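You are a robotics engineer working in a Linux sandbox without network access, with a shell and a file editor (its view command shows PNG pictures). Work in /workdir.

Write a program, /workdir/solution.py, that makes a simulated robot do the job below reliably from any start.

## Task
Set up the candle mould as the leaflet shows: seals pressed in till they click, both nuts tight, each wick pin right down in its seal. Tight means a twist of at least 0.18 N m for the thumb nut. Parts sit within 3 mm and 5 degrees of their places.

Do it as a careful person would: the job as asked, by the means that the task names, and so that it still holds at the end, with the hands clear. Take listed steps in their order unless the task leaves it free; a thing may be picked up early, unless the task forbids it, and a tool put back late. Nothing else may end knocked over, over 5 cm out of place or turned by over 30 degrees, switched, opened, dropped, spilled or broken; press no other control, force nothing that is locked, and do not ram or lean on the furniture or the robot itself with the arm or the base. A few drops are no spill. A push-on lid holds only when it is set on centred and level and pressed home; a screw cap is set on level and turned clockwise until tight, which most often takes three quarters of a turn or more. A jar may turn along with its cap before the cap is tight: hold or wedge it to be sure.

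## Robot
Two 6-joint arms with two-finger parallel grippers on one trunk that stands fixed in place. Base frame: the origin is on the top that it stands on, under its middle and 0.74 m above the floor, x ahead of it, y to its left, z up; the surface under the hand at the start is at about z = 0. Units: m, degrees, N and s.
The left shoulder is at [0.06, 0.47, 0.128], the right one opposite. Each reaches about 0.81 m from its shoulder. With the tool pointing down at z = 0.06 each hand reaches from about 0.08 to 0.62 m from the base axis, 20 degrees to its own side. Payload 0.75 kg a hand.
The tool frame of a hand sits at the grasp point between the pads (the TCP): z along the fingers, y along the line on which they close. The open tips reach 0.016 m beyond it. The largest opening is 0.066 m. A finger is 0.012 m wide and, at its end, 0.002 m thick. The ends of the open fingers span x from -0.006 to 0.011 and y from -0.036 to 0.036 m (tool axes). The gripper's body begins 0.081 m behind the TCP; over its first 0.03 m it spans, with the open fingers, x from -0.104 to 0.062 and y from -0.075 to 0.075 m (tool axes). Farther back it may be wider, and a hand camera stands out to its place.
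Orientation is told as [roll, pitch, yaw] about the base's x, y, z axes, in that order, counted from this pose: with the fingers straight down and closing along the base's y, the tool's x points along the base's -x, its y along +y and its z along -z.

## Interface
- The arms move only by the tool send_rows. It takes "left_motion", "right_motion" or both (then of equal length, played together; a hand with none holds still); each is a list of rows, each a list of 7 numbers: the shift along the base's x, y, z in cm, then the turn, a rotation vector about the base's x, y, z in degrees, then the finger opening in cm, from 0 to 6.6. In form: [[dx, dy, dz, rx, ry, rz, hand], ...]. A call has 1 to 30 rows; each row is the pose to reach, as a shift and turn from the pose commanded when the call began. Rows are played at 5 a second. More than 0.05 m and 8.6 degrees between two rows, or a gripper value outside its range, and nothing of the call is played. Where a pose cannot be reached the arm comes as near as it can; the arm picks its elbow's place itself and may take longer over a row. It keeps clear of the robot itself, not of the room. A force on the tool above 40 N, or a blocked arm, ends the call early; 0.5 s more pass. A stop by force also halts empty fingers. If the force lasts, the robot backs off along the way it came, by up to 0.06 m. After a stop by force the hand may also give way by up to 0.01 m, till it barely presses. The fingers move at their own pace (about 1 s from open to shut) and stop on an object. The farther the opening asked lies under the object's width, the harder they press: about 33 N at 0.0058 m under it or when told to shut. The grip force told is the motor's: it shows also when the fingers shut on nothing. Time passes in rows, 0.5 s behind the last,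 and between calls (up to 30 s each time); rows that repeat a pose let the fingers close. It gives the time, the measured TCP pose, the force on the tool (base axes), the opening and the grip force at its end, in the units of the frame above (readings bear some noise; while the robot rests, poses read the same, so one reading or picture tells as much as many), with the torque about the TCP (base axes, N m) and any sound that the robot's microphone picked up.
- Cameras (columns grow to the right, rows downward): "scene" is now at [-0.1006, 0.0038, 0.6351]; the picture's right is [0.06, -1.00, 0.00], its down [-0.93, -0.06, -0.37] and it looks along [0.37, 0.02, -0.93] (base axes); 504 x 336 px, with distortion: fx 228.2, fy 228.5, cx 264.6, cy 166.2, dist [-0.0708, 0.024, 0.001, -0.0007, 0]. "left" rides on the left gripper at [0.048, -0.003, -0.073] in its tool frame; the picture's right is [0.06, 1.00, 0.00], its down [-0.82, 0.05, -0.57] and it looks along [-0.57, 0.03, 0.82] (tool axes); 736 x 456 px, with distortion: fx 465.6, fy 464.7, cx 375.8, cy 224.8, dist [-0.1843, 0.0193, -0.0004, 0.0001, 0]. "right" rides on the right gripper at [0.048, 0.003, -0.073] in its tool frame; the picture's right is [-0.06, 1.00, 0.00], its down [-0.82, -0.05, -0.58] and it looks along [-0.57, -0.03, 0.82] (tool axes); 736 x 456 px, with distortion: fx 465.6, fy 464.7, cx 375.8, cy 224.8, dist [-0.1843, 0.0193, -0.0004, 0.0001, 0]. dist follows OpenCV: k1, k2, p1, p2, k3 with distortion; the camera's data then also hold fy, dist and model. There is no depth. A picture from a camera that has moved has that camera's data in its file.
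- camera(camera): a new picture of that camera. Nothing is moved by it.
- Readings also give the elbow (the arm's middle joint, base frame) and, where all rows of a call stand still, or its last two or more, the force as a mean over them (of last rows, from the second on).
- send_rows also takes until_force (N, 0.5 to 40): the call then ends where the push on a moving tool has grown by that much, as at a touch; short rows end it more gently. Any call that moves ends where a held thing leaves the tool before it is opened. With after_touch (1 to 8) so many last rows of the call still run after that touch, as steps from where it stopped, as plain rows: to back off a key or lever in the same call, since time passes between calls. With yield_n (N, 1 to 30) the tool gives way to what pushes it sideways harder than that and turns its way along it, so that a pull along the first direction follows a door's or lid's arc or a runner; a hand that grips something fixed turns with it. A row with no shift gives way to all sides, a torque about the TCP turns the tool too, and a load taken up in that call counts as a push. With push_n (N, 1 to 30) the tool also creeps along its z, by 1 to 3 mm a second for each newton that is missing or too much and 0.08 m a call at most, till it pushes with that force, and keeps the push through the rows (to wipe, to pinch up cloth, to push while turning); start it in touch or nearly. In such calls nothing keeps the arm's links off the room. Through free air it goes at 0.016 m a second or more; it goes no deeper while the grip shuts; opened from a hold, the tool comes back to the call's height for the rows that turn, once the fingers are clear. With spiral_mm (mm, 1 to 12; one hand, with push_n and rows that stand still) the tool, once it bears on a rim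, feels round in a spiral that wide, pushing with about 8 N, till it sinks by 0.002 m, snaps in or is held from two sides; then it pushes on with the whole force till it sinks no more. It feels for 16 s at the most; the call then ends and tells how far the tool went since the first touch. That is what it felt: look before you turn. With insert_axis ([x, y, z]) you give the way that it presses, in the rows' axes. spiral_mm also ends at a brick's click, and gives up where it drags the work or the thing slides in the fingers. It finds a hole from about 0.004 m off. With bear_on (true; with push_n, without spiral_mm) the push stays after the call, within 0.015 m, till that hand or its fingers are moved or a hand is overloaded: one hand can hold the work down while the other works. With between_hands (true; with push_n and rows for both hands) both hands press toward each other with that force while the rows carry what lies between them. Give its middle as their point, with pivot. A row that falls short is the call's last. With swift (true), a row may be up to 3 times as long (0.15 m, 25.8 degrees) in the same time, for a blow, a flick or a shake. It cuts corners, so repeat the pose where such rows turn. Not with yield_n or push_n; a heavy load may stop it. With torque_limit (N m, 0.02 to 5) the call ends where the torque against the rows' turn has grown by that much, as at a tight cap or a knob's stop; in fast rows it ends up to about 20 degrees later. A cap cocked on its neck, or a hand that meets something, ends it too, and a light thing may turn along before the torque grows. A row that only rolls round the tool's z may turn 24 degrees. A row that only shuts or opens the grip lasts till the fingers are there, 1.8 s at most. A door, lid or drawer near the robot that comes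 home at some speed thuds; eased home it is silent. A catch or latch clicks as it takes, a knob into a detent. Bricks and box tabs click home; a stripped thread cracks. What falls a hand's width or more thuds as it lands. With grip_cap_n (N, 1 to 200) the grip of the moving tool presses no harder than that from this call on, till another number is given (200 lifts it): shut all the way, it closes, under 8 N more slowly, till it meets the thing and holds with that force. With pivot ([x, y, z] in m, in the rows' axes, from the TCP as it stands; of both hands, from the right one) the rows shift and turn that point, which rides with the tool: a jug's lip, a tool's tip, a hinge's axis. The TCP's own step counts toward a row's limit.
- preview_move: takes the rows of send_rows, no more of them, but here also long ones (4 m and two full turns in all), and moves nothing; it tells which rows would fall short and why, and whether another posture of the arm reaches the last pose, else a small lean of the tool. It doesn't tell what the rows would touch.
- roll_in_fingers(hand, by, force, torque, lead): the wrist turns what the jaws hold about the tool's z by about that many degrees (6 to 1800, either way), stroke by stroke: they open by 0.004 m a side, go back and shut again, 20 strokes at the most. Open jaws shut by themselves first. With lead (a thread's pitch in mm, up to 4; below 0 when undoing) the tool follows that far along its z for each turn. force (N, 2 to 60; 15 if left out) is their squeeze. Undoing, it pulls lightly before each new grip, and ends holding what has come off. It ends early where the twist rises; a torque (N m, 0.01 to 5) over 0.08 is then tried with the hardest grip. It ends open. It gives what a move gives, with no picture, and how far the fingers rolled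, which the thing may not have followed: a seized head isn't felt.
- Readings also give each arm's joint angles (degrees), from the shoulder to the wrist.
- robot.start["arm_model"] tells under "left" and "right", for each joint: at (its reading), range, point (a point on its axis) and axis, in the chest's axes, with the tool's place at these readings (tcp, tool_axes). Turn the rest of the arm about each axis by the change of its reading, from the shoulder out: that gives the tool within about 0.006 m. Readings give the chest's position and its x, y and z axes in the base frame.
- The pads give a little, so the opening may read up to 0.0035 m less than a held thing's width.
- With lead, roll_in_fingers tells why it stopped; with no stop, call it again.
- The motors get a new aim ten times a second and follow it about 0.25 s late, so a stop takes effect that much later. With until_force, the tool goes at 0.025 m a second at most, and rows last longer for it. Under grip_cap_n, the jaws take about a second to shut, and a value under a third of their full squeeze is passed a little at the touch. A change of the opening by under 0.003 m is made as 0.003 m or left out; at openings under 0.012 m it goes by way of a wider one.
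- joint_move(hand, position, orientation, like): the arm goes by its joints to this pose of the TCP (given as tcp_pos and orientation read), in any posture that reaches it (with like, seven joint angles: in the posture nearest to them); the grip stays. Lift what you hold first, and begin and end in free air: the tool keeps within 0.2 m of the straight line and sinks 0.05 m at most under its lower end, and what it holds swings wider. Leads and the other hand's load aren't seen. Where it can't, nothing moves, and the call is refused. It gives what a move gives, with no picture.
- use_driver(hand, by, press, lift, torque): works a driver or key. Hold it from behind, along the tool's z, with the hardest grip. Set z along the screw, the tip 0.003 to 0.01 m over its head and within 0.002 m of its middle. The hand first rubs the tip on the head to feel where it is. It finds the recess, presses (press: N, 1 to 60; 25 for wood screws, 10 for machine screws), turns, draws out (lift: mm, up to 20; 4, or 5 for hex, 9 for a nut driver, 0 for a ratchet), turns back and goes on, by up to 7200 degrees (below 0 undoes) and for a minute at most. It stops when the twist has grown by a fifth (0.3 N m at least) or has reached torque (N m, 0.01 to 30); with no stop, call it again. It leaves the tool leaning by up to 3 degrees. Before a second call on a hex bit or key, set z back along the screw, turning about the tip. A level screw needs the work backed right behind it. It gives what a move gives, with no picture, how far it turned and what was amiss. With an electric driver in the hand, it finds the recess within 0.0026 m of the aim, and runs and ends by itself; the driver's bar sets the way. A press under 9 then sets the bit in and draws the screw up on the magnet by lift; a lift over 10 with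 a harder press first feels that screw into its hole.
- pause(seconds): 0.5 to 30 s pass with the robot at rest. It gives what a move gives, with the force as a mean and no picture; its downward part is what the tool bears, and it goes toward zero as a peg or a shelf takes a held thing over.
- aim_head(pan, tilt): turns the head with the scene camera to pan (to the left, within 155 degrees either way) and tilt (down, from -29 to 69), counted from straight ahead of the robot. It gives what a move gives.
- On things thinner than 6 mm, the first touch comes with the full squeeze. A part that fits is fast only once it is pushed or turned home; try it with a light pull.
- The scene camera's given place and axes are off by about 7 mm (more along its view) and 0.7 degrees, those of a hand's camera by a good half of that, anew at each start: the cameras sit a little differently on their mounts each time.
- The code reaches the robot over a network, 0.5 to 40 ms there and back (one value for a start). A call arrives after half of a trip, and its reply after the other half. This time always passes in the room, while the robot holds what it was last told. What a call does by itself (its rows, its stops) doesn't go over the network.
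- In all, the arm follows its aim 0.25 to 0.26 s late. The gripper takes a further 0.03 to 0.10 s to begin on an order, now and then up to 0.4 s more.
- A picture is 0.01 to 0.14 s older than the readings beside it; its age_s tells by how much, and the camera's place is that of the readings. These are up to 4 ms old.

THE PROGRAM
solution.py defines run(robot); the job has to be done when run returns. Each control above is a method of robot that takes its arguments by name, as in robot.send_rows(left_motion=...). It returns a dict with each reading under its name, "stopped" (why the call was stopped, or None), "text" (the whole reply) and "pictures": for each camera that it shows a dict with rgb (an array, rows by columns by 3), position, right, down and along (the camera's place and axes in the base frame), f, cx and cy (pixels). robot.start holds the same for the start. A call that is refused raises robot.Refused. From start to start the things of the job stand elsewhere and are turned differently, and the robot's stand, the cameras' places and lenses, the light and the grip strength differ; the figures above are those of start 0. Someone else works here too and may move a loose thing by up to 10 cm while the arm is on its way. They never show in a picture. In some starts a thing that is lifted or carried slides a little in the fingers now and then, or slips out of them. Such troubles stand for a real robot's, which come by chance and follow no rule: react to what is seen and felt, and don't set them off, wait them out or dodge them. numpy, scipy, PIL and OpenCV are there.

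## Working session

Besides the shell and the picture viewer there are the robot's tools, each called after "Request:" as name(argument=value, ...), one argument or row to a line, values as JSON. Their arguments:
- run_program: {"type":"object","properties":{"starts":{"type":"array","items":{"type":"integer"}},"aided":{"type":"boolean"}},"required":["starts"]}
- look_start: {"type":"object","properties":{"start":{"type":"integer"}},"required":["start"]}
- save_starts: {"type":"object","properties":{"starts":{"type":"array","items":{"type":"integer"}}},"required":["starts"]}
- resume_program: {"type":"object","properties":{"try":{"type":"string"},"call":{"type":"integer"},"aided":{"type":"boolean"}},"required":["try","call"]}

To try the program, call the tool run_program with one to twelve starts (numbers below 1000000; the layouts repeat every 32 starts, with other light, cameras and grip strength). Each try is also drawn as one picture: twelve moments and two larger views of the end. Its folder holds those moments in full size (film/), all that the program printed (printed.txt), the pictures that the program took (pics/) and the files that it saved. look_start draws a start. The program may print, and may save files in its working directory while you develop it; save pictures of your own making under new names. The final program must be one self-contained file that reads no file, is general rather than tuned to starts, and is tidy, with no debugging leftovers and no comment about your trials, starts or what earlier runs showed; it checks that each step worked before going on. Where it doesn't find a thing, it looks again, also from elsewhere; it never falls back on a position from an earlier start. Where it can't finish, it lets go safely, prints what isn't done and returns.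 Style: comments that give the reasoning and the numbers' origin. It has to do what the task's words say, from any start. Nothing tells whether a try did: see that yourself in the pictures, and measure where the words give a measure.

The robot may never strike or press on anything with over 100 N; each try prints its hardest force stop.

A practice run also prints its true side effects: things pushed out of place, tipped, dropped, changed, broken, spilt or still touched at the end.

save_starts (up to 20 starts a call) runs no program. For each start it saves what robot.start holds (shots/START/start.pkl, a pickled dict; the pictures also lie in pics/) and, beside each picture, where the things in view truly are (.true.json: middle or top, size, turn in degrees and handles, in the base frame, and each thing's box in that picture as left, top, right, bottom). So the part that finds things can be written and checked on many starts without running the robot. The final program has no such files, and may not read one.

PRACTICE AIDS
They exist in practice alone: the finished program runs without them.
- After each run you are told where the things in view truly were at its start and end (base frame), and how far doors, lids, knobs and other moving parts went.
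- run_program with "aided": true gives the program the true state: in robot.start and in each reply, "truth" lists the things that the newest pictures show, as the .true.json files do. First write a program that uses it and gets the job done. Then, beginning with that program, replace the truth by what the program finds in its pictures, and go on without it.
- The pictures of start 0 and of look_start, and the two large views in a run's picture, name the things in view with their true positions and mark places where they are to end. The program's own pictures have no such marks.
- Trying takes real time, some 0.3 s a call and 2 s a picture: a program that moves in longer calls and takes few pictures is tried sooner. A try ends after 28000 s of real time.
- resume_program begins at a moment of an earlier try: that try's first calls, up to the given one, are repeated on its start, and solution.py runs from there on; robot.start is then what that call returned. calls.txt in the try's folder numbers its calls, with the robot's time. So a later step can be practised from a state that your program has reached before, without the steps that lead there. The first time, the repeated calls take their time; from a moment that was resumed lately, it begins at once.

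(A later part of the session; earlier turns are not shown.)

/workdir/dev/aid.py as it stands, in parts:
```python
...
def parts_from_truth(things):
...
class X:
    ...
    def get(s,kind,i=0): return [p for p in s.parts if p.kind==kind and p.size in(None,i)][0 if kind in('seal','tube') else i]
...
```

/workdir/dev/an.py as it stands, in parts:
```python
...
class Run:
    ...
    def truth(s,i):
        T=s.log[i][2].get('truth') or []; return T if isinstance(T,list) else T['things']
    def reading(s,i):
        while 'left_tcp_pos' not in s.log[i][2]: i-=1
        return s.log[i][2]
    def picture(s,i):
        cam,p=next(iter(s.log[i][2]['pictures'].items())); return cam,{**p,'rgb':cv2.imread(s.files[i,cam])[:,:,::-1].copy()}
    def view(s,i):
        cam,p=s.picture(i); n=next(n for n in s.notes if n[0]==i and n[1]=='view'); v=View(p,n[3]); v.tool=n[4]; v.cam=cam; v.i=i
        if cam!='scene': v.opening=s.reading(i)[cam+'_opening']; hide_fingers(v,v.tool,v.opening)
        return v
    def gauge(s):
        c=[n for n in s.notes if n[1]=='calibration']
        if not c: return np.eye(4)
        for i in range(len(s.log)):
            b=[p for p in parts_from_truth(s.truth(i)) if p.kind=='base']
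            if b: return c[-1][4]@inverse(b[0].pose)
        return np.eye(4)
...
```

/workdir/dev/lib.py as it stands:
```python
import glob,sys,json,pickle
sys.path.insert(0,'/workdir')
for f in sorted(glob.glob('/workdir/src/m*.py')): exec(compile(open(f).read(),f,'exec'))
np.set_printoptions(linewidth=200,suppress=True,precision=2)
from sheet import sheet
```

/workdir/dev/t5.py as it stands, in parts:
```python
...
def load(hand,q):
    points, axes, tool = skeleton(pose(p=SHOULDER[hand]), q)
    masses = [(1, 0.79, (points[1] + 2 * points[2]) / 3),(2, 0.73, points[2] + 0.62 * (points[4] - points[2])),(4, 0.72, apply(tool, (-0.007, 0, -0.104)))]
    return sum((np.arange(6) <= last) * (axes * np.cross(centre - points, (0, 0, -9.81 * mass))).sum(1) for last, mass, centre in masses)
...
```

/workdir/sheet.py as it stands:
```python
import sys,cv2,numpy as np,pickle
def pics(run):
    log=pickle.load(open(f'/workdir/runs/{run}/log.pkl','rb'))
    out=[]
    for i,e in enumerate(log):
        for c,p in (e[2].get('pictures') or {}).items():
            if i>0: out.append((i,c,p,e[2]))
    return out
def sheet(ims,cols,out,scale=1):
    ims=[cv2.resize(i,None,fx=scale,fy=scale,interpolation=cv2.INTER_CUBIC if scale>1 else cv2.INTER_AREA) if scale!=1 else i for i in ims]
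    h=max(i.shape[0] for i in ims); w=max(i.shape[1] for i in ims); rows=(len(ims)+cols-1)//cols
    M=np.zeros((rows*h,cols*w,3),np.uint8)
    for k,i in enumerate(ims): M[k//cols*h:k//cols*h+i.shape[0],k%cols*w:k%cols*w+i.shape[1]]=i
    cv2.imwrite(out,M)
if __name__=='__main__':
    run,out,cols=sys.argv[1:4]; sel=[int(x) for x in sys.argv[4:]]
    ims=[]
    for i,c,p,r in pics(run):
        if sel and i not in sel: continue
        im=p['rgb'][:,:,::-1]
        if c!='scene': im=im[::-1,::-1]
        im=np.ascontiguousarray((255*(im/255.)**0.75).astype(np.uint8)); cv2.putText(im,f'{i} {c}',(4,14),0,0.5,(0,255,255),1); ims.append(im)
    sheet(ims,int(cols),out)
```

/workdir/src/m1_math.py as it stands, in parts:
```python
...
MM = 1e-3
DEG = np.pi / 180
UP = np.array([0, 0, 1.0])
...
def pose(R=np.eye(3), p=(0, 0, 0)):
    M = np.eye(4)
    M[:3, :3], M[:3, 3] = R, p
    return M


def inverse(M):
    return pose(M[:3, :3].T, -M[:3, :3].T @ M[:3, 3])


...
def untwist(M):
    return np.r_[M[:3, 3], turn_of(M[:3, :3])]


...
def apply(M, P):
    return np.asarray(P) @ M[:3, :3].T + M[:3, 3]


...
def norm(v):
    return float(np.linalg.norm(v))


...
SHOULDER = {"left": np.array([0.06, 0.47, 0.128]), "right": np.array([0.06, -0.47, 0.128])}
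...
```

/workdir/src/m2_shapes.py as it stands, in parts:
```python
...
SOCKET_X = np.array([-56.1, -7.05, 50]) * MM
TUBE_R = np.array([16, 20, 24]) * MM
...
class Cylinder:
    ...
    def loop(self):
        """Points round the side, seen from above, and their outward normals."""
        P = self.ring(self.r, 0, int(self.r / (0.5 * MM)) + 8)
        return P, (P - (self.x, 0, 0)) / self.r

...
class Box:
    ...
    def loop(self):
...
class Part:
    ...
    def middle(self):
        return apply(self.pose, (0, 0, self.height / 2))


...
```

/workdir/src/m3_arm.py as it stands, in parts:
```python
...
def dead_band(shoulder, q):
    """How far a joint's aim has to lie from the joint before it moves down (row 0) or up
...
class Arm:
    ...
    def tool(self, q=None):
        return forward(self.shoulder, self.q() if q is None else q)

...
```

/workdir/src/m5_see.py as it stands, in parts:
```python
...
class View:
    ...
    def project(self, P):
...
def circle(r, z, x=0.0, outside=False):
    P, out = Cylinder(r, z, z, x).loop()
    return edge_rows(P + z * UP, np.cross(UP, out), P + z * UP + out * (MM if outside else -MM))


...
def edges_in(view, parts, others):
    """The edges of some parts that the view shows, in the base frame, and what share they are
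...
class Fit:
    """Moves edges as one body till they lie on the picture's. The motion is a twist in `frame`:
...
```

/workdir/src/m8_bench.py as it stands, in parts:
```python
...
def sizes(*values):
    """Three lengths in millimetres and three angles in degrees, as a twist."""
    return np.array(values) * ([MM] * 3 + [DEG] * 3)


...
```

```bash
cd /workdir/dev; cat > s5.py <<'E'
from an import *
r=Run(sys.argv[1]); lo,hi=map(int,sys.argv[2:4]); names=sys.argv[4].split(',')
for i in range(lo,hi+1):
    name,k,R=r.log[i]
    if 'time' not in R: continue
    h=[h for h in('left','right') if h+'_motion' in k or k.get('hand')==h or k.get('camera')==h]; h=h[0] if h else 'left'
    R2=r.reading(i)
    print(i,name[:6],h[0],R2[h+'_tcp_pos'],R2[h+'_force'],R2[h+'_torque'][2],R2[h+'_opening'],R.get('heard',''),(R.get('stopped') or '')[:30],[(t['centre'],t['tilt'],t['yaw']) for t in r.truth(i) if any(n in t['name'] for n in names)])
E
python3 s5.py 021_start12 146 192 "large seal,base"; python3 s5.py 021_start3 317 356 "nut,base" | cut -c1-250
```

```text
146 send_r l [0.3057, -0.0798, 0.0578] [-5.1, 13.6, 0.6] 0.04 0.0412   [([0.307, -0.082, 0.034], 1, -141.0), ([0.305, -0.03, 0.076], 0, -90.0)]
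147 send_r l [0.3057, -0.0798, 0.0577] [-1.3, 3.7, 1.4] 0.03 0.0412   [([0.307, -0.082, 0.034], 1, -141.0), ([0.305, -0.03, 0.076], 0, -90.0)]
148 send_r l [0.3056, -0.0794, 0.0576] [4.4, -11.9, -4.6] -0.02 0.0412   [([0.307, -0.081, 0.034], 0, -141.0), ([0.305, -0.03, 0.076], 0, -90.0)]
149 send_r l [0.3053, -0.0792, 0.0571] [7.4, -16.6, -4.0] -0.02 0.0412   [([0.307, -0.081, 0.034], 0, -141.0), ([0.305, -0.03, 0.076], 0, -90.0)]
150 send_r l [0.3038, -0.0783, 0.0536] [-3.8, 7.3, 23.3] 0.04 0.0412   [([0.306, -0.081, 0.031], 5, -141.0), ([0.305, -0.03, 0.076], 0, -90.0)]
151 send_r l [0.3037, -0.0783, 0.0531] [0.2, -0.1, 35.4] -0.01 0.0412   [([0.306, -0.081, 0.031], 6, -141.0), ([0.305, -0.03, 0.076], 0, -90.0)]
152 send_r l [0.304, -0.0784, 0.0533] [-2.7, 2.7, 3.2] 0.01 0.0412  stopped in row 14 (left hand): [([0.306, -0.081, 0.031], 6, -141.0), ([0.305, -0.03, 0.076], 0, -90.0)]
153 send_r l [0.307, -0.0836, 0.0798] [1.5, -2.3, -8.5] 0.0 0.0412   [([0.309, -0.087, 0.057], 8, -141.0), ([0.305, -0.03, 0.076], 0, -90.0)]
154 joint_ l [0.306, -0.0809, 0.0745] [2.8, -5.2, 1.3] 0.03 0.0412   [([0.308, -0.084, 0.052], 7, -141.0), ([0.305, -0.03, 0.076], 0, -90.0)]
155 send_r l [0.4123, 0.103, 0.2627] [11.7, -11.8, 3.2] -0.01 0.0412   [([0.414, 0.103, 0.241], 2, -121.0), ([0.305, -0.03, 0.076], 0, -90.0)]
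156 send_r l [0.3019, 0.4717, 0.323] [7.8, -0.3, 4.5] 0.02 0.0412   [([0.295, 0.473, 0.303], 24, -76.0)]
157 send_r r [0.2149, -0.0492, 0.1856] [-3.8, -11.0, -2.6] 0.02 0.0656   [([0.294, 0.473, 0.303], 24, -76.0), ([0.305, -0.03, 0.076], 0, -90.0)]
160 send_r r [0.3097, -0.4638, 0.3219] [8.5, 0.5, 5.5] -0.06 0.0656   [([0.294, 0.473, 0.303], 24, -76.0)]
161 send_r l [0.3034, -0.0795, 0.0991] [-5.5, 14.7, -1.3] -0.01 0.0412   [([0.305, -0.082, 0.077], 7, -141.0), ([0.305, -0.03, 0.076], 0, -90.0)]
162 send_r l [0.3041, -0.0807, 0.0688] [1.2, -1.2, 3.9] 0.0 0.0412   [([0.306, -0.083, 0.046], 6, -141.0), ([0.305, -0.03, 0.076], 0, -90.0)]
164 send_r l [0.3052, -0.0812, 0.0563] [-7.2, 13.9, -0.8] -0.02 0.0412   [([0.306, -0.082, 0.034], 2, -141.0), ([0.305, -0.03, 0.076], 0, -90.0)]
165 send_r l [0.3047, -0.0808, 0.0535] [-3.0, 5.3, 23.7] -0.01 0.0412   [([0.306, -0.082, 0.031], 8, -141.0), ([0.305, -0.03, 0.076], 0, -90.0)]
166 send_r l [0.3044, -0.0805, 0.0532] [0.0, 2.2, 33.6] -0.01 0.0412   [([0.306, -0.082, 0.031], 8, -141.0), ([0.305, -0.03, 0.076], 0, -90.0)]
167 send_r l [0.3044, -0.0801, 0.0533] [-2.1, 5.1, 1.6] 0.01 0.0412  stopped in row 13 (left hand): [([0.306, -0.082, 0.031], 7, -141.0), ([0.305, -0.03, 0.076], 0, -90.0)]
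168 send_r l [0.3071, -0.0857, 0.0818] [5.4, -10.5, -4.7] 0.01 0.0412   [([0.309, -0.088, 0.06], 9, -141.0), ([0.305, -0.03, 0.076], 0, -90.0)]
169 joint_ l [0.3057, -0.0831, 0.0769] [0.9, -3.6, 3.3] 0.02 0.0412   [([0.307, -0.085, 0.055], 9, -141.0), ([0.305, -0.03, 0.076], 0, -90.0)]
170 send_r l [0.4126, 0.0993, 0.2681] [12.3, -13.0, 4.4] -0.03 0.0412   [([0.414, 0.099, 0.246], 1, -121.0)]
171 send_r l [0.3004, 0.4718, 0.3217] [7.8, 0.3, 4.4] 0.02 0.0412   [([0.294, 0.473, 0.302], 18, -75.0)]
172 send_r r [0.2172, -0.05, 0.1841] [-3.5, -9.6, -2.0] 0.03 0.0656   [([0.293, 0.473, 0.302], 18, -75.0), ([0.305, -0.03, 0.076], 0, -90.0)]
175 send_r r [0.311, -0.4645, 0.3207] [8.5, -0.2, 4.7] -0.1 0.0656   [([0.293, 0.473, 0.302], 18, -75.0)]
176 send_r l [0.3041, -0.0808, 0.0986] [-6.0, 14.6, -1.5] 0.0 0.0412   [([0.306, -0.083, 0.076], 8, -141.0), ([0.305, -0.03, 0.076], 0, -90.0)]
177 send_r l [0.3038, -0.0805, 0.0671] [0.4, 0.0, 4.2] 0.02 0.0412   [([0.305, -0.082, 0.045], 8, -141.0), ([0.305, -0.03, 0.076], 0, -90.0)]
179 send_r l [0.3071, -0.084, 0.0562] [-7.0, 16.5, -0.9] -0.03 0.0412   [([0.308, -0.083, 0.034], 0, -141.0), ([0.305, -0.03, 0.076], 0, -90.0)]
180 send_r l [0.3071, -0.0846, 0.0568] [-6.6, 15.3, -1.0] -0.01 0.0412   [([0.308, -0.084, 0.035], 0, -141.0), ([0.305, -0.03, 0.076], 0, -90.0)]
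181 send_r l [0.307, -0.0846, 0.0567] [-4.3, 8.7, 0.1] 0.0 0.0412   [([0.308, -0.084, 0.035], 0, -141.0), ([0.305, -0.03, 0.076], 0, -90.0)]
182 send_r l [0.307, -0.0846, 0.0566] [-3.3, 7.2, 0.4] -0.02 0.0412   [([0.308, -0.084, 0.035], 0, -141.0), ([0.305, -0.03, 0.076], 0, -90.0)]
183 send_r l [0.307, -0.0846, 0.0565] [1.4, -2.5, 2.0] -0.04 0.0412   [([0.308, -0.084, 0.034], 0, -141.0), ([0.305, -0.03, 0.076], 0, -90.0)]
184 send_r l [0.3066, -0.0844, 0.0565] [4.5, -8.5, -6.4] 0.03 0.0412   [([0.307, -0.083, 0.035], 0, -141.0), ([0.305, -0.03, 0.076], 0, -90.0)]
185 send_r l [0.3061, -0.0835, 0.0536] [-4.1, 8.9, 23.1] 0.07 0.0412   [([0.307, -0.083, 0.032], 5, -142.0), ([0.305, -0.03, 0.076], 0, -90.0)]
186 send_r l [0.3057, -0.0834, 0.0528] [-6.3, 11.7, 31.6] 0.0 0.0412   [([0.307, -0.083, 0.032], 8, -141.0), ([0.305, -0.03, 0.076], 0, -90.0)]
187 send_r l [0.3054, -0.083, 0.053] [0.0, -1.8, 1.5] 0.02 0.0412  stopped in row 14 (left hand): [([0.306, -0.083, 0.032], 8, -141.0), ([0.305, -0.03, 0.076], 0, -90.0)]
188 send_r l [0.3082, -0.0883, 0.0809] [0.2, -4.4, -6.4] 0.01 0.0412   [([0.31, -0.089, 0.059], 10, -141.0), ([0.305, -0.03, 0.076], 0, -90.0)]
189 joint_ l [0.3069, -0.0857, 0.0765] [1.6, -4.8, 3.8] -0.01 0.0412   [([0.308, -0.086, 0.055], 9, -141.0), ([0.305, -0.03, 0.076], 0, -90.0)]
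190 send_r l [0.3442, 0.4374, 0.3123] [9.6, -0.6, 4.1] 0.03 0.0412   [([0.34, 0.439, 0.293], 7, -81.0)]
191 send_r l [0.3023, 0.4737, 0.3224] [9.3, 0.1, 3.8] 0.04 0.0412   [([0.297, 0.474, 0.303], 9, -74.0)]
192 send_r r [0.2189, -0.0497, 0.1842] [-2.5, -6.1, -0.3] 0.02 0.0656   [([0.296, 0.474, 0.303], 9, -74.0), ([0.305, -0.03, 0.076], 0, -90.0)]
317 send_r r [0.3056, -0.0306, 0.1799] [8.8, 15.4, 3.2] 0.01 0.0174   [([0.432, -0.175, 0.008], 0, 72.0), ([0.407, -0.365, 0.008], 0, -162.0), ([0.305, -0.03, 0.076], 0, -90.0)]
318 send_r r [0.3045, -0.0301, 0.1796] [9.8, 16.7, 4.7] 0.03 0.0174   [([0.432, -0.175, 0.008], 0, 72.0), ([0.407, -0.365, 0.008], 0, -162.0), ([0.305, -0.03, 0.076], 0, -90.0)]
319 send_r r [0.3051, -0.0306, 0.1651] [11.9, 20.9, 3.1] -0.01 0.0174   [([0.432, -0.175, 0.008], 0, 72.0), ([0.407, -0.365, 0.008], 0, -162.0), ([0.305, -0.03, 0.076], 0, -90.0)]
320 send_r r [0.3047, -0.0309, 0.1437] [-7.3, -12.9, 6.2] 0.01 0.0174   [([0.432, -0.175, 0.008], 0, 72.0), ([0.407, -0.365, 0.008], 0, -162.0), ([0.305, -0.03, 0.076], 0, -90.0)]
321 send_r r [0.3046, -0.0308, 0.1438] [-8.6, -14.0, -0.3] 0.0 0.0174   [([0.432, -0.175, 0.008], 0, 72.0), ([0.407, -0.365, 0.008], 0, -162.0), ([0.305, -0.03, 0.076], 0, -90.0)]
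322 send_r r [0.3046, -0.031, 0.1439] [-3.5, -5.0, -2.1] -0.01 0.0254   [([0.432, -0.175, 0.008], 0, 72.0), ([0.407, -0.365, 0.008], 0, -162.0), ([0.305, -0.03, 0.076], 0, -90.0)]
323 send_r r [0.3044, -0.0309, 0.1622] [-8.2, -14.0, -5.0] -0.01 0.0254   [([0.432, -0.175, 0.008], 0, 72.0), ([0.407, -0.365, 0.008], 0, -162.0), ([0.305, -0.03, 0.076], 0, -90.0)]
324 send_r r [0.2199, -0.101, 0.2623] [5.6, 12.8, 5.8] 0.03 0.0654   [([0.432, -0.175, 0.008], 0, 72.0), ([0.407, -0.365, 0.008], 0, -162.0), ([0.305, -0.03, 0.076], 0, -90.0)]
332 send_r r [0.418, -0.1867, 0.0693] [1.9, 1.1, 5.4] 0.04 0.0444   [([0.432, -0.175, 0.008], 0, 72.0), ([0.407, -0.365, 0.008], 0, -162.0), ([0.305, -0.03, 0.076], 0, -90.0)]
334 send_r r [0.4313, -0.1767, 0.0654] [-10.7, -8.9, -1.4] -0.04 0.0444   [([0.432, -0.175, 0.008], 0, 72.0), ([0.407, -0.365, 0.008], 0, -162.0), ([0.305, -0.03, 0.076], 0, -90.0)]
335 send_r r [0.4331, -0.1766, 0.0226] [0.8, 0.4, 4.4] 0.0 0.0444   [([0.432, -0.175, 0.008], 0, 72.0), ([0.407, -0.365, 0.008], 0, -162.0), ([0.305, -0.03, 0.076], 0, -90.0)]
336 send_r r [0.4333, -0.1763, 0.0224] [2.4, 2.0, 7.2] 0.03 0.0268   [([0.432, -0.175, 0.008], 0, 72.0), ([0.407, -0.365, 0.008], 0, -162.0), ([0.305, -0.03, 0.076], 0, -90.0)]
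337 send_r r [0.433, -0.1759, 0.0655] [0.6, 1.7, -8.1] 0.02 0.0268   [([0.432, -0.175, 0.051], 1, 72.0), ([0.407, -0.365, 0.008], 0, -162.0), ([0.305, -0.03, 0.076], 0, -90.0)]
338 send_r r [0.305, -0.1258, 0.1911] [1.1, 0.0, 4.3] 0.03 0.0268   [([0.305, -0.125, 0.177], 0, 90.0), ([0.407, -0.365, 0.008], 0, -162.0), ([0.305, -0.03, 0.076], 0, -90.0)]
340 send_r r [0.306, -0.1263, 0.181] [8.3, 11.0, 3.5] -0.02 0.0268   [([0.306, -0.125, 0.167], 0, 90.0), ([0.407, -0.365, 0.008], 0, -162.0), ([0.305, -0.03, 0.076], 0, -90.0)]
341 send_r r [0.3069, -0.1272, 0.1759] [-2.8, -2.7, -0.2] 0.03 0.0268   [([0.307, -0.126, 0.162], 0, 90.0), ([0.407, -0.365, 0.008], 0, -162.0), ([0.305, -0.03, 0.076], 0, -90.0)]
342 send_r r [0.3067, -0.1271, 0.1784] [1.9, 1.7, -7.3] 0.0 0.0268   [([0.306, -0.127, 0.164], 0, 90.0), ([0.407, -0.365, 0.008], 0, -162.0), ([0.305, -0.03, 0.076], 0, -90.0)]
343 send_r r [0.3064, -0.1268, 0.1788] [4.7, 4.5, -3.3] -0.02 0.0268   [([0.306, -0.126, 0.165], 1, 90.0), ([0.407, -0.365, 0.008], 0, -162.0), ([0.305, -0.03, 0.076], 0, -90.0)]
344 send_r r [0.3063, -0.1269, 0.1785] [2.3, 1.8, 4.4] 0.04 0.0268   [([0.306, -0.126, 0.164], 1, 90.0), ([0.407, -0.365, 0.008], 0, -162.0), ([0.305, -0.03, 0.076], 0, -90.0)]
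345 send_r r [0.3062, -0.1269, 0.1783] [1.9, 2.5, 3.8] 0.04 0.0268   [([0.306, -0.126, 0.164], 1, 90.0), ([0.407, -0.365, 0.008], 0, -162.0), ([0.305, -0.03, 0.076], 0, -90.0)]
346 send_r r [0.3065, -0.1261, 0.1773] [-7.7, -10.2, -5.3] 0.01 0.0268   [([0.306, -0.125, 0.163], 0, 90.0), ([0.407, -0.365, 0.008], 0, -162.0), ([0.305, -0.03, 0.076], 0, -90.0)]
347 send_r r [0.306, -0.127, 0.1794] [2.7, 2.1, -4.3] 0.02 0.0268   [([0.306, -0.126, 0.165], 0, 90.0), ([0.407, -0.365, 0.008], 0, -162.0), ([0.305, -0.03, 0.076], 0, -90.0)]
348 send_r r [0.3058, -0.1262, 0.1777] [1.7, 2.0, 4.6] 0.02 0.0268   [([0.306, -0.125, 0.164], 0, 90.0), ([0.407, -0.365, 0.008], 0, -162.0), ([0.305, -0.03, 0.076], 0, -90.0)]
349 send_r r [0.3065, -0.1252, 0.1732] [1.4, 1.4, 14.1] 0.01 0.0267   [([0.306, -0.125, 0.159], 4, 91.0), ([0.407, -0.365, 0.008], 0, -162.0), ([0.305, -0.03, 0.076], 0, -90.0)]
350 send_r r [0.3066, -0.1252, 0.1732] [-0.3, -1.2, 5.9] 0.04 0.0267   [([0.306, -0.125, 0.159], 4, 91.0), ([0.407, -0.365, 0.008], 0, -162.0), ([0.305, -0.03, 0.076], 0, -90.0)]
351 send_r r [0.3065, -0.1251, 0.1732] [-0.1, 0.8, 0.4] -0.03 0.0347 thud  [([0.499, -0.038, 0.016], 106, 158.0), ([0.407, -0.365, 0.008], 0, -162.0), ([0.305, -0.03, 0.076], 0, -90.0)]
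352 send_r r [0.3059, -0.125, 0.1713] [1.0, 2.3, 4.3] 0.03 0.0347   [([0.487, -0.043, 0.014], 90, -172.0), ([0.407, -0.365, 0.008], 0, -162.0), ([0.305, -0.03, 0.076], 0, -90.0)]
353 send_r r [0.3036, -0.1292, 0.1714] [8.2, 11.0, 1.2] -0.03 0.0347   [([0.487, -0.043, 0.014], 90, -172.0), ([0.407, -0.365, 0.008], 0, -162.0), ([0.305, -0.03, 0.076], 0, -90.0)]
354 send_r r [0.3032, -0.1294, 0.1714] [7.4, 9.9, -0.1] -0.02 0.0   [([0.487, -0.043, 0.014], 90, -172.0), ([0.407, -0.365, 0.008], 0, -162.0), ([0.305, -0.03, 0.076], 0, -90.0)]
355 send_r r [0.3032, -0.1298, 0.1715] [6.8, 9.3, -0.6] 0.04 0.036   [([0.487, -0.043, 0.014], 90, -172.0), ([0.407, -0.365, 0.008], 0, -162.0), ([0.305, -0.03, 0.076], 0, -90.0)]
356 send_r r [0.3035, -0.1295, 0.2006] [1.1, 1.7, -6.3] -0.02 0.036   [([0.487, -0.043, 0.014], 90, -172.0), ([0.407, -0.365, 0.008], 0, -162.0), ([0.305, -0.03, 0.076], 0, -90.0)]
```

```bash
cd /workdir/dev; cat > s6.py <<'E'
from an import *
np.set_printoptions(linewidth=250,suppress=True,precision=2,floatmode='fixed',sign=' ')
for d in sorted(glob.glob('/workdir/runs/02[01]_*')):
    try: r=Run(d.split('/')[-1])
    except Exception as e: continue
    for H in('left','right'):
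        res={(j,s):[] for j in range(6) for s in(0,1)}
        for n in r.notes:
            if n[1]=='follow' and n[2]==H and len(n)>9 and n[9]:
                hand,before,path,heading,after,lag,learnt,free=n[2:]
                if r.log[n[0]][2].get('stopped'): continue
                b=dead_band(pose(p=SHOULDER[H]),after)
                tail=path[-1]-(path[-4] if len(path)>3 else before)
                for j in range(6):
                    if abs(tail[j])>1*DEG and np.sign(tail[j])==heading[j]: s=int(tail[j]>0); res[j,s].append((lag[j]-b[s,j])/DEG)
        print(d[-10:],H[0],' | '.join(' '.join('%5.2f~%.2f'%(np.median(res[j,s]),np.std(res[j,s])) if len(res[j,s])>2 else '    -     ' for s in(0,1)) for j in range(6)))
E
python3 s6.py
```

```text
21_start12 l  0.05~0.10  0.02~0.14 | -0.11~0.17 -0.08~0.11 | -0.02~0.26 -0.13~0.20 | -0.01~0.13  0.09~0.23 |  0.00~0.18  0.04~0.23 | -0.17~0.35  0.14~0.30
21_start12 r  0.05~0.21 -0.00~0.23 | -0.15~0.27 -0.20~0.29 |  0.14~0.21  0.02~0.12 | -0.01~0.20  0.05~0.23 |  0.03~0.23  0.07~0.14 | -0.05~0.38  0.11~0.33
021_start3 l -0.05~0.21 -0.07~0.28 | -0.09~0.16 -0.11~0.25 |  0.08~0.42  0.12~0.29 | -0.14~0.15  0.01~0.16 | -0.12~0.27 -0.00~0.19 | -0.04~0.27 -0.10~0.28
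021_start3 r  0.04~0.36 -0.09~0.31 | -0.04~0.26 -0.04~0.26 | -0.14~0.45 -0.07~0.34 | -0.04~0.15  0.09~0.15 |  0.03~0.32  0.00~0.29 | -0.16~0.34  0.09~0.24
```

```bash
cd /workdir/dev; cat > s7.py <<'E'
from an import *
r=Run('021_start12'); r2=Run('021_start3')
ims=[]
for rr,i,box in((r,140,(150,0,600,300)),(r,158,(150,80,600,380)),(r2,339,(150,80,600,380)),(r2,308,(150,80,600,380))):
    cam,p=rr.picture(i); im=(255*(p['rgb'][:,:,::-1]/255.)**.75).astype(np.uint8)
    ims.append(cv2.resize(im,None,fx=1.2,fy=1.2,interpolation=cv2.INTER_CUBIC))
sheet(ims,2,'/workdir/v/a.png',1)
E
python3 s7.py
```

```text
(no output)
```

View /workdir/v/a.png

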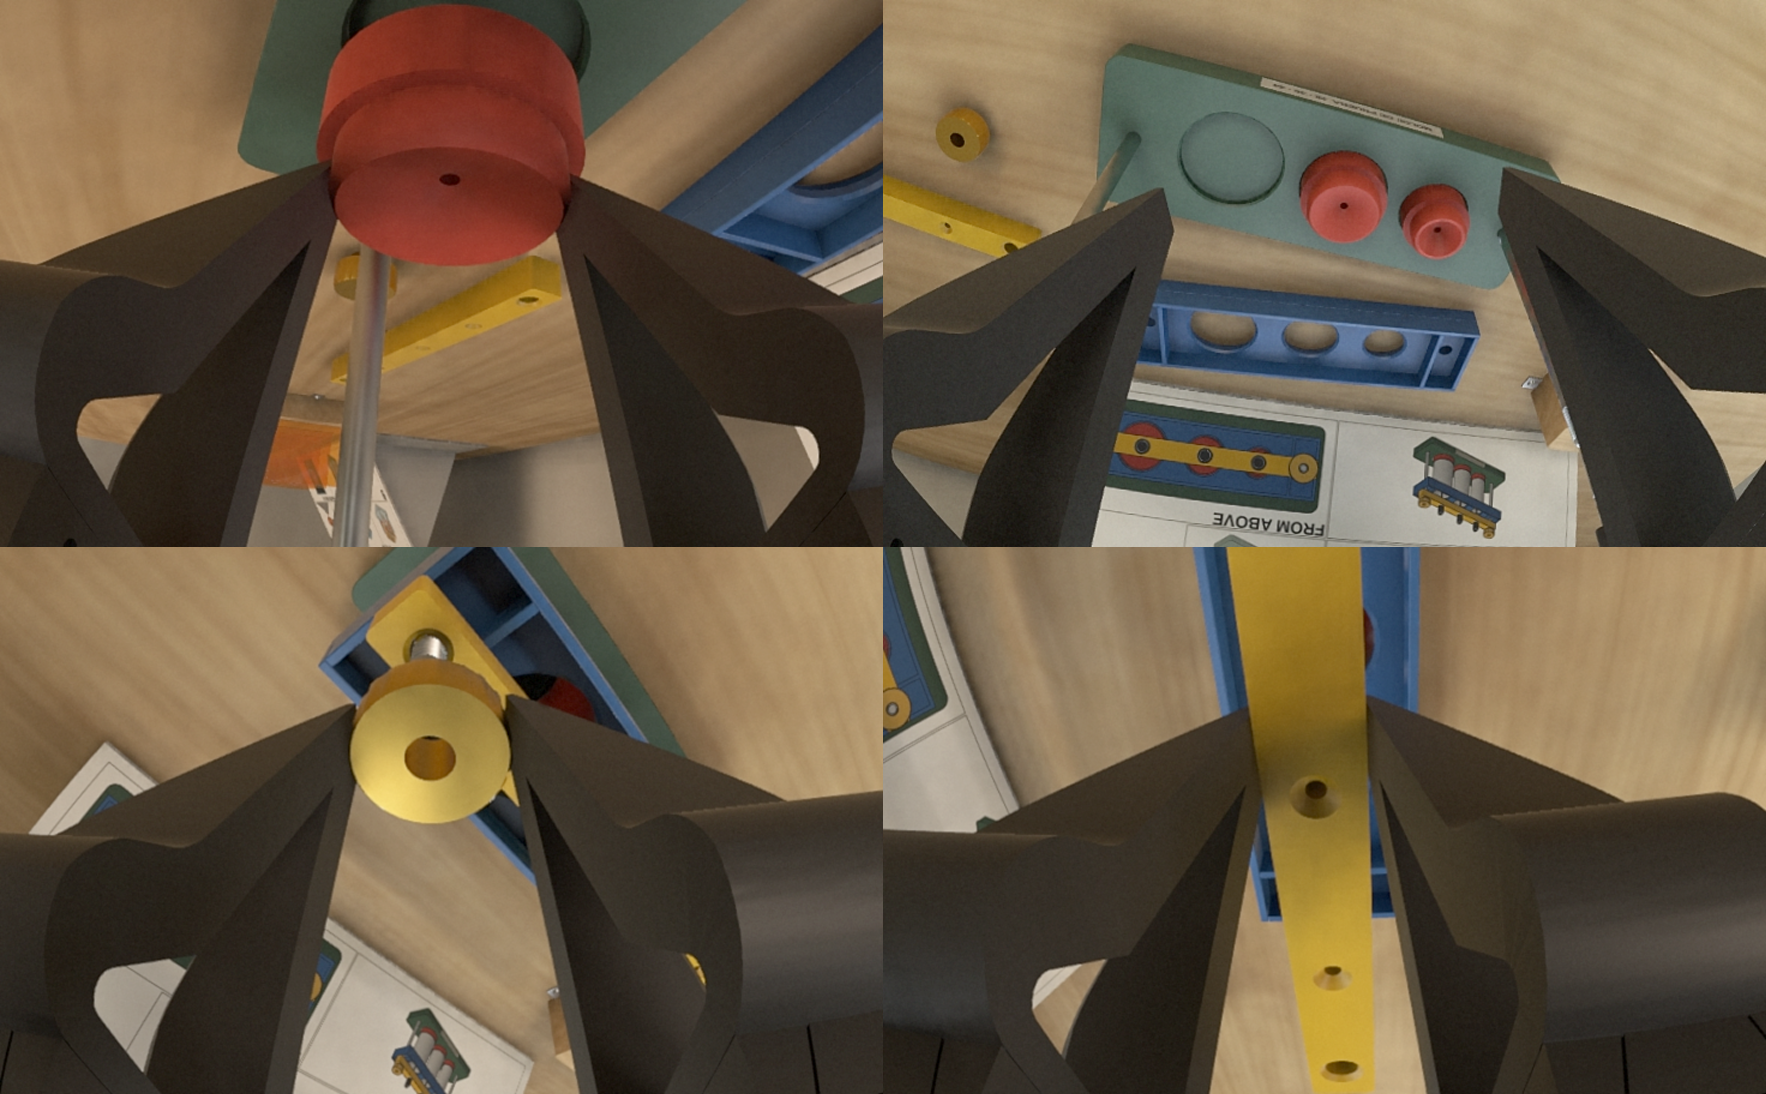

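```bash
cd /workdir/dev; cat > s7.py <<'E'
from an import *
r=Run('021_start12')
base=[n for n in r.notes if n[1]=='calibration'][-1][4]
ims=[]
for i in (93,123,158,173):
    v=r.view(i); print(i,v.cam,v.pose[:3,3],v.pose[:3,2])
    im=(255*(v.rgb[:,:,::-1]/255.)**.7).astype(np.uint8)
    c=v.project(apply(base,(0,0,.016)))
    x0,y0=int(max(c[0]-230,0)),int(max(c[1]-100,0)); S=4
    im=cv2.resize(im[y0:y0+190,x0:x0+460],None,fx=S,fy=S,interpolation=cv2.INTER_CUBIC)
    def draw(P,col):
        for u in v.project(apply(base,P)): cv2.circle(im,tuple(np.int32(((u-(x0,y0))+.5)*S-.5).tolist()),1,col,-1)
    for rr,x in zip(TUBE_R,SOCKET_X): draw(circle(rr+.0018,.016,x)[::2,:3],(0,255,255))
    P,_=Part('base').solids[0].loop()
    draw(P,(255,0,0)); draw(P+.016*UP,(0,255,255))
    ims.append(im)
sheet(ims[1:3],1,'/workdir/v/a.png',1)
E
python3 s7.py
```

```text
93 right [ 0.16 -0.08  0.26] [ 0.61  0.19 -0.77]
123 right [ 0.16 -0.08  0.26] [ 0.61  0.19 -0.77]
158 right [ 0.16 -0.08  0.26] [ 0.61  0.19 -0.77]
173 right [ 0.16 -0.08  0.26] [ 0.61  0.18 -0.77]
```

View /workdir/v/a.png

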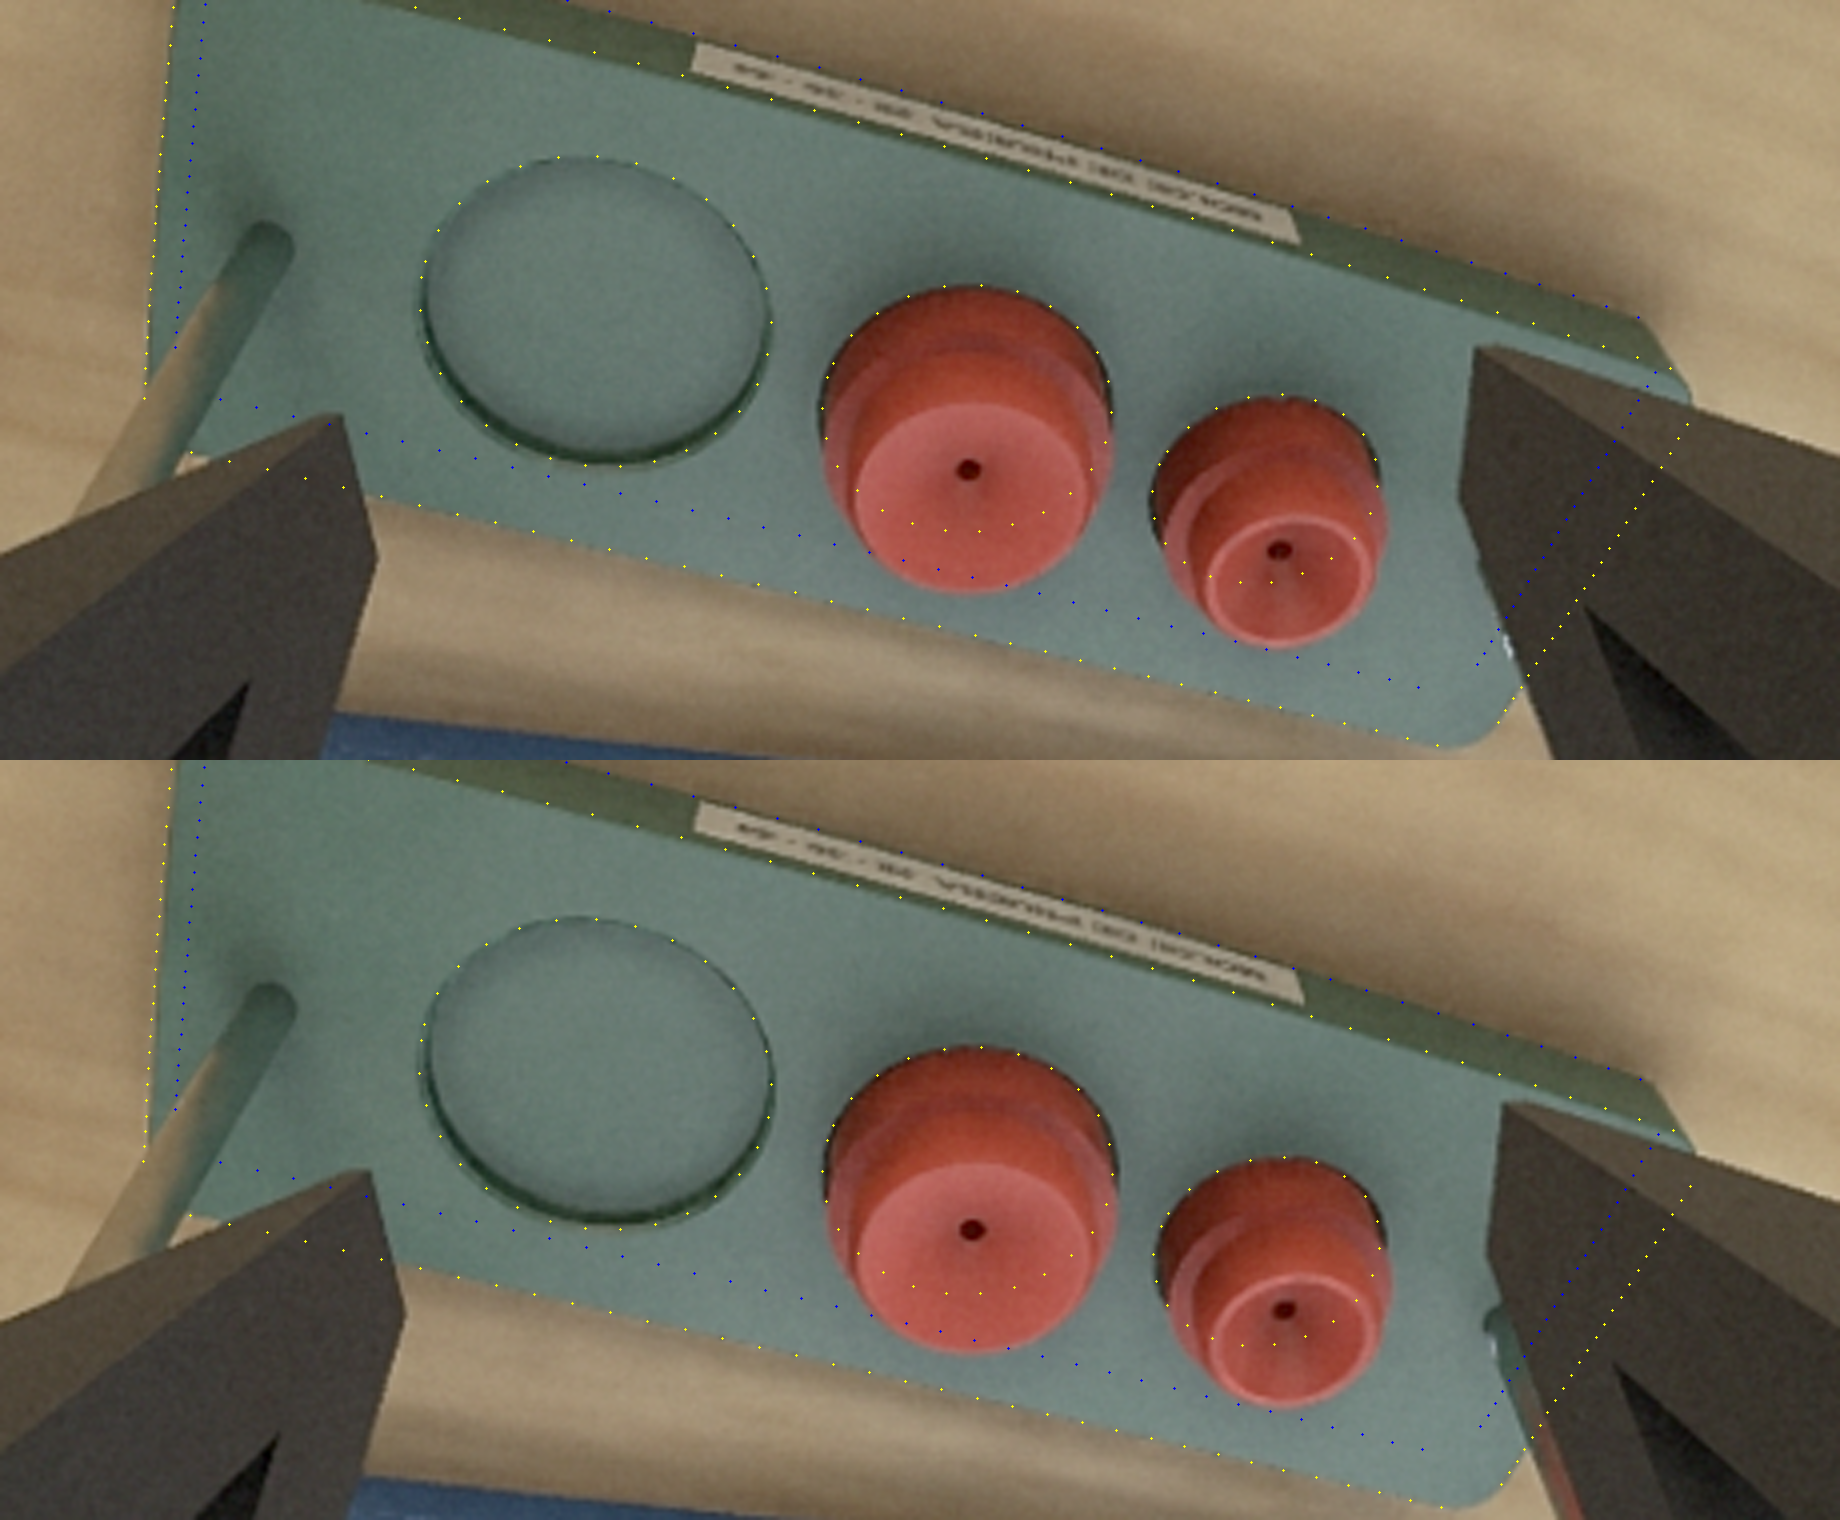

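```bash
cd /workdir/dev; ls -d ../runs/019* ../runs/020*; cat > s8.py <<'E'
from an import *
np.set_printoptions(linewidth=250,suppress=True,precision=1,floatmode='fixed',sign=' ')
for name in ('021_start12','021_start3'):
    r=Run(name); cal=[n for n in r.notes if n[1]=='calibration'][-1]
    print([untwist(inverse(pose(p=SHOULDER[h]))@s)/sizes(1,1,1,1,1,1) for h,(o,s,m) in zip(SHOULDER,cal[3])])
    G=r.gauge()
    acc={}
    for n in r.notes:
        if n[1]!='view' or n[2]=='scene' or n[0]<=cal[0] or n[0]>400: continue
        i=n[0]; v=r.view(i); j=i
        while not r.truth(j): j-=1
        P=parts_from_truth(r.truth(j))
        for p in P: p.pose=G@p.pose
        for p in P:
            if p.kind in('leaflet','block','base') or norm(p.middle()-v.tool[:3,3])<.04 or norm(p.middle()-v.pose[:3,3])>.4: continue
            p.placed=p.pose[2,3]>.012 and p.kind!='pin'
            if p.kind in('pan','bridge'):
                pass
            e,share=edges_in(v,[p],P)
            if share<.6: continue
            f=Fit(v,e,pose(p=p.middle()),sizes(4,4,4,.01,.01,1),sizes(4,4,0,0,0,0))
            if f.support>.6:
                key=(p.name,)+tuple(np.round(p.middle()*200)); W=np.linalg.inv(np.linalg.inv(f.information+np.eye(6))+np.diag(sizes(.5,.5,.5,.1,.1,.1)**2))
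                acc.setdefault(key,[]).append((W,f.x,p.placed))
    for key,L in acc.items():
        H=sum(W for W,_,_ in L)+np.diag(sizes(10,10,10,.01,.01,1)**-2); x=np.linalg.solve(H,sum(W@x for W,x,_ in L)); s=np.sqrt(np.diag(np.linalg.inv(H)))
        if s[2]<.8*MM: print('%-14s'%key[0],L[0][2],len(L),x[:3]/MM,'sz %.1f'%(s[2]/MM))
E
python3 s8.py
```

```text
../runs/019_start3
../runs/020_start0
../runs/020_start1
../runs/020_start12
../runs/020_start14
../runs/020_start20
../runs/020_start25
../runs/020_start30
../runs/020_start4
../runs/020_start7
../runs/020_start8
[array([-0.1, -1.8, -0.9,  0.2, -0.1, -0.0]), array([ 0.0,  1.8, -2.9, -0.5, -0.1,  0.0])]
small seal     False 2 [ 0.1 -0.6 -1.4] sz 0.5
large seal     False 3 [ 0.0  0.2  0.1] sz 0.5
medium seal    False 2 [ 0.2  0.7 -0.0] sz 0.5
small seal     False 2 [ 0.1 -0.4 -1.2] sz 0.6
pan            False 5 [ 0.3  0.1 -3.1] sz 0.3
nut            False 5 [-2.3  1.6 -0.4] sz 0.8
bridge         False 2 [-1.3  0.8 -2.6] sz 0.6
medium seal    True 4 [-0.4 -0.1 -1.3] sz 0.7
[array([ 0.8, -2.3, -1.1,  0.1, -0.0,  0.0]), array([-0.8,  2.3, -3.9, -0.4,  0.1,  0.0])]
medium tube    False 3 [ 0.2  0.1 -0.6] sz 0.5
pin            False 5 [ 0.0 -0.2 -1.0] sz 0.6
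pin            False 5 [ 0.1 -1.3 -2.4] sz 0.4
medium seal    False 2 [-0.2 -0.1  0.6] sz 0.5
pin            False 3 [ 0.2 -0.5 -3.1] sz 0.4
large tube     False 3 [-0.5 -0.3 -0.8] sz 0.4
small seal     False 1 [-1.4  0.0  0.4] sz 0.6
large seal     False 1 [-0.6 -1.9  0.1] sz 0.6
nut            False 2 [-1.0 -0.2 -1.9] sz 0.4
large seal     False 2 [-0.3  0.3 -0.3] sz 0.5
large seal     True 3 [-0.9  0.1 -0.9] sz 0.8
small tube     False 1 [-0.5  0.8 -2.0] sz 0.7
pan            False 1 [-1.6  1.2 -1.3] sz 0.5
bridge         False 1 [-2.0 -0.2 -2.1] sz 0.6
pan            True 3 [-1.0 -0.4 -0.8] sz 0.4
bridge         True 1 [-0.4 -0.9 -1.7] sz 0.7
```

```bash
cd /workdir/dev; cat lib.py | head -60; python3 - <<'E'
import pickle,glob
for d in sorted(glob.glob('/workdir/runs/020*')):
    try:
        x=pickle.load(open(d+'/log.pkl','rb')); print(d,type(x),len(x), len(x[0]), [n[1] for n in x[1]][:6] if len(x)==2 else '')
    except Exception as e: print(d,e)
E
ls; sed -n 1,40p c5.py
```

```text
import glob,sys,json,pickle
sys.path.insert(0,'/workdir')
for f in sorted(glob.glob('/workdir/src/m*.py')): exec(compile(open(f).read(),f,'exec'))
np.set_printoptions(linewidth=200,suppress=True,precision=2)
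from sheet import sheet
/workdir/runs/020_start0 <class 'list'> 44 4 
/workdir/runs/020_start1 <class 'list'> 42 4 
/workdir/runs/020_start12 <class 'list'> 42 4 
/workdir/runs/020_start14 <class 'list'> 44 4 
/workdir/runs/020_start20 <class 'list'> 42 4 
/workdir/runs/020_start25 <class 'list'> 42 4 
/workdir/runs/020_start30 <class 'list'> 42 4 
/workdir/runs/020_start4 <class 'list'> 42 4 
/workdir/runs/020_start7 <class 'list'> 42 4 
/workdir/runs/020_start8 <class 'list'> 42 4 
aid.py
an.py
c1.py
c2.py
c3.py
c4.py
c5.py
c6.py
cal020.pkl
cal3.pkl
calib.pkl
chk.py
chk2.py
devtail.py
e1.py
e2.py
e3.py
explib.py
feas.py
fing0.py
fing1.py
fitbase.py
fiterr.py
fric.py
fric2.py
geo1.py
h1.py
h2.py
h3.py
h4.py
hull.py
kfit.py
kin.py
lagfit.py
lib.py
off.py
p1.py
p1a.txt
p1b.txt
p2.py
plot.py
probe.pkl
probe.py
probe2.py
probe3.py
s1.py
s2.py
s3.py
s4.py
s5.py
s6.py
s7.py
s8.py
sights.pkl
t.py
t2.py
t3.py
t4.py
t4b.py
t5.py
t6.py
truth.pkl
vis0.py
x1.py
x10.py
x2.py
x3.py
x4.py
x5.py
x6.py
x7.py
x8.py
x9.py
from c4 import *
CAL3,B3=pickle.load(open('/workdir/dev/cal3.pkl','rb'))
def views3(run,idx=None):
    l,A=mkarms()
    for h,a in A.items(): a.offset,a.shoulder,a.mount=CAL3[h]
    P=parts_from_truth(TRUTH[3]); G=B3@inverse([p for p in P if p.kind=='base'][0].pose)
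    for i,c,p,r,T in shots(run):
        if i==0 or c=='scene' or (idx and i not in idx): continue
        v=mkview(l,A,c,p,r); v.i=i; v.arm=A[c]; v.tool=A[c].tool(); v.opening=A[c].read('opening')
        T=T if isinstance(T,list) else T['things'] if T else TRUTH[3]
        parts=parts_from_truth(T)
        for q in parts: q.pose=G@q.pose
        yield v,parts
def gather(kind,size,far,runs3=('013_start3',),cap=60,zsig=.5*MM,zmax=.02):
    items=[]; ims=[]
    gens=[views3(r) for r in runs3]+[views020(s) for s in CAL]
    for g in gens:
        for v,parts in g:
            for p in parts:
                if p.kind!=kind or (size is not None and p.size!=size) or p.pose[2,3]>zmax: continue
                rest=[o for o in parts if o is not p]
                if v.shows(apply(p.pose,p.solids[-1].corners()),rest).mean()<.8 or norm(p.middle()-v.pose[:3,3])>far: continue
                q=Part(p.kind,p.size,p.pose); sig=[5*MM,5*MM,zsig,.001,.001,.03 if not p.round else 1e-4]
                f=Fit(v,edges_in(v,[q],rest)[0],q.pose,sig,(6*MM,6*MM,0,0,0,0 if p.round else 2*DEG)); q.pose=f.motion@q.pose
                if f.support>.3 and len(items)<cap: items.append((v,q,sig)); v.others=()
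        if len(items)>=cap: break
    return items
def show(items,half,scale,n=24,cols=8):
    ims=[]
    for v,q,sig in items[::max(1,len(items)//n)][:n]:
        f=Fit(v,edges_in(v,[q],[])[0],q.pose,sig,(0,)*6); ims.append(crop(v,f,q,half,'%d '%(v.i)+' '.join('%.2f'%x for x in f.supports),scale))
    return ims
if __name__=='__main__':
    ims=[]
    for size in range(3):
        items=gather('seal',size,.42); print(len(items)); D.update(pz=25)
        for k in range(5): dimfit(items,'fr,fz,pr,pz,hz,hr'.split(','))
        ims+=show(items,60,2,14)
    sheet(ims,7,'/workdir/v/a.png')
```

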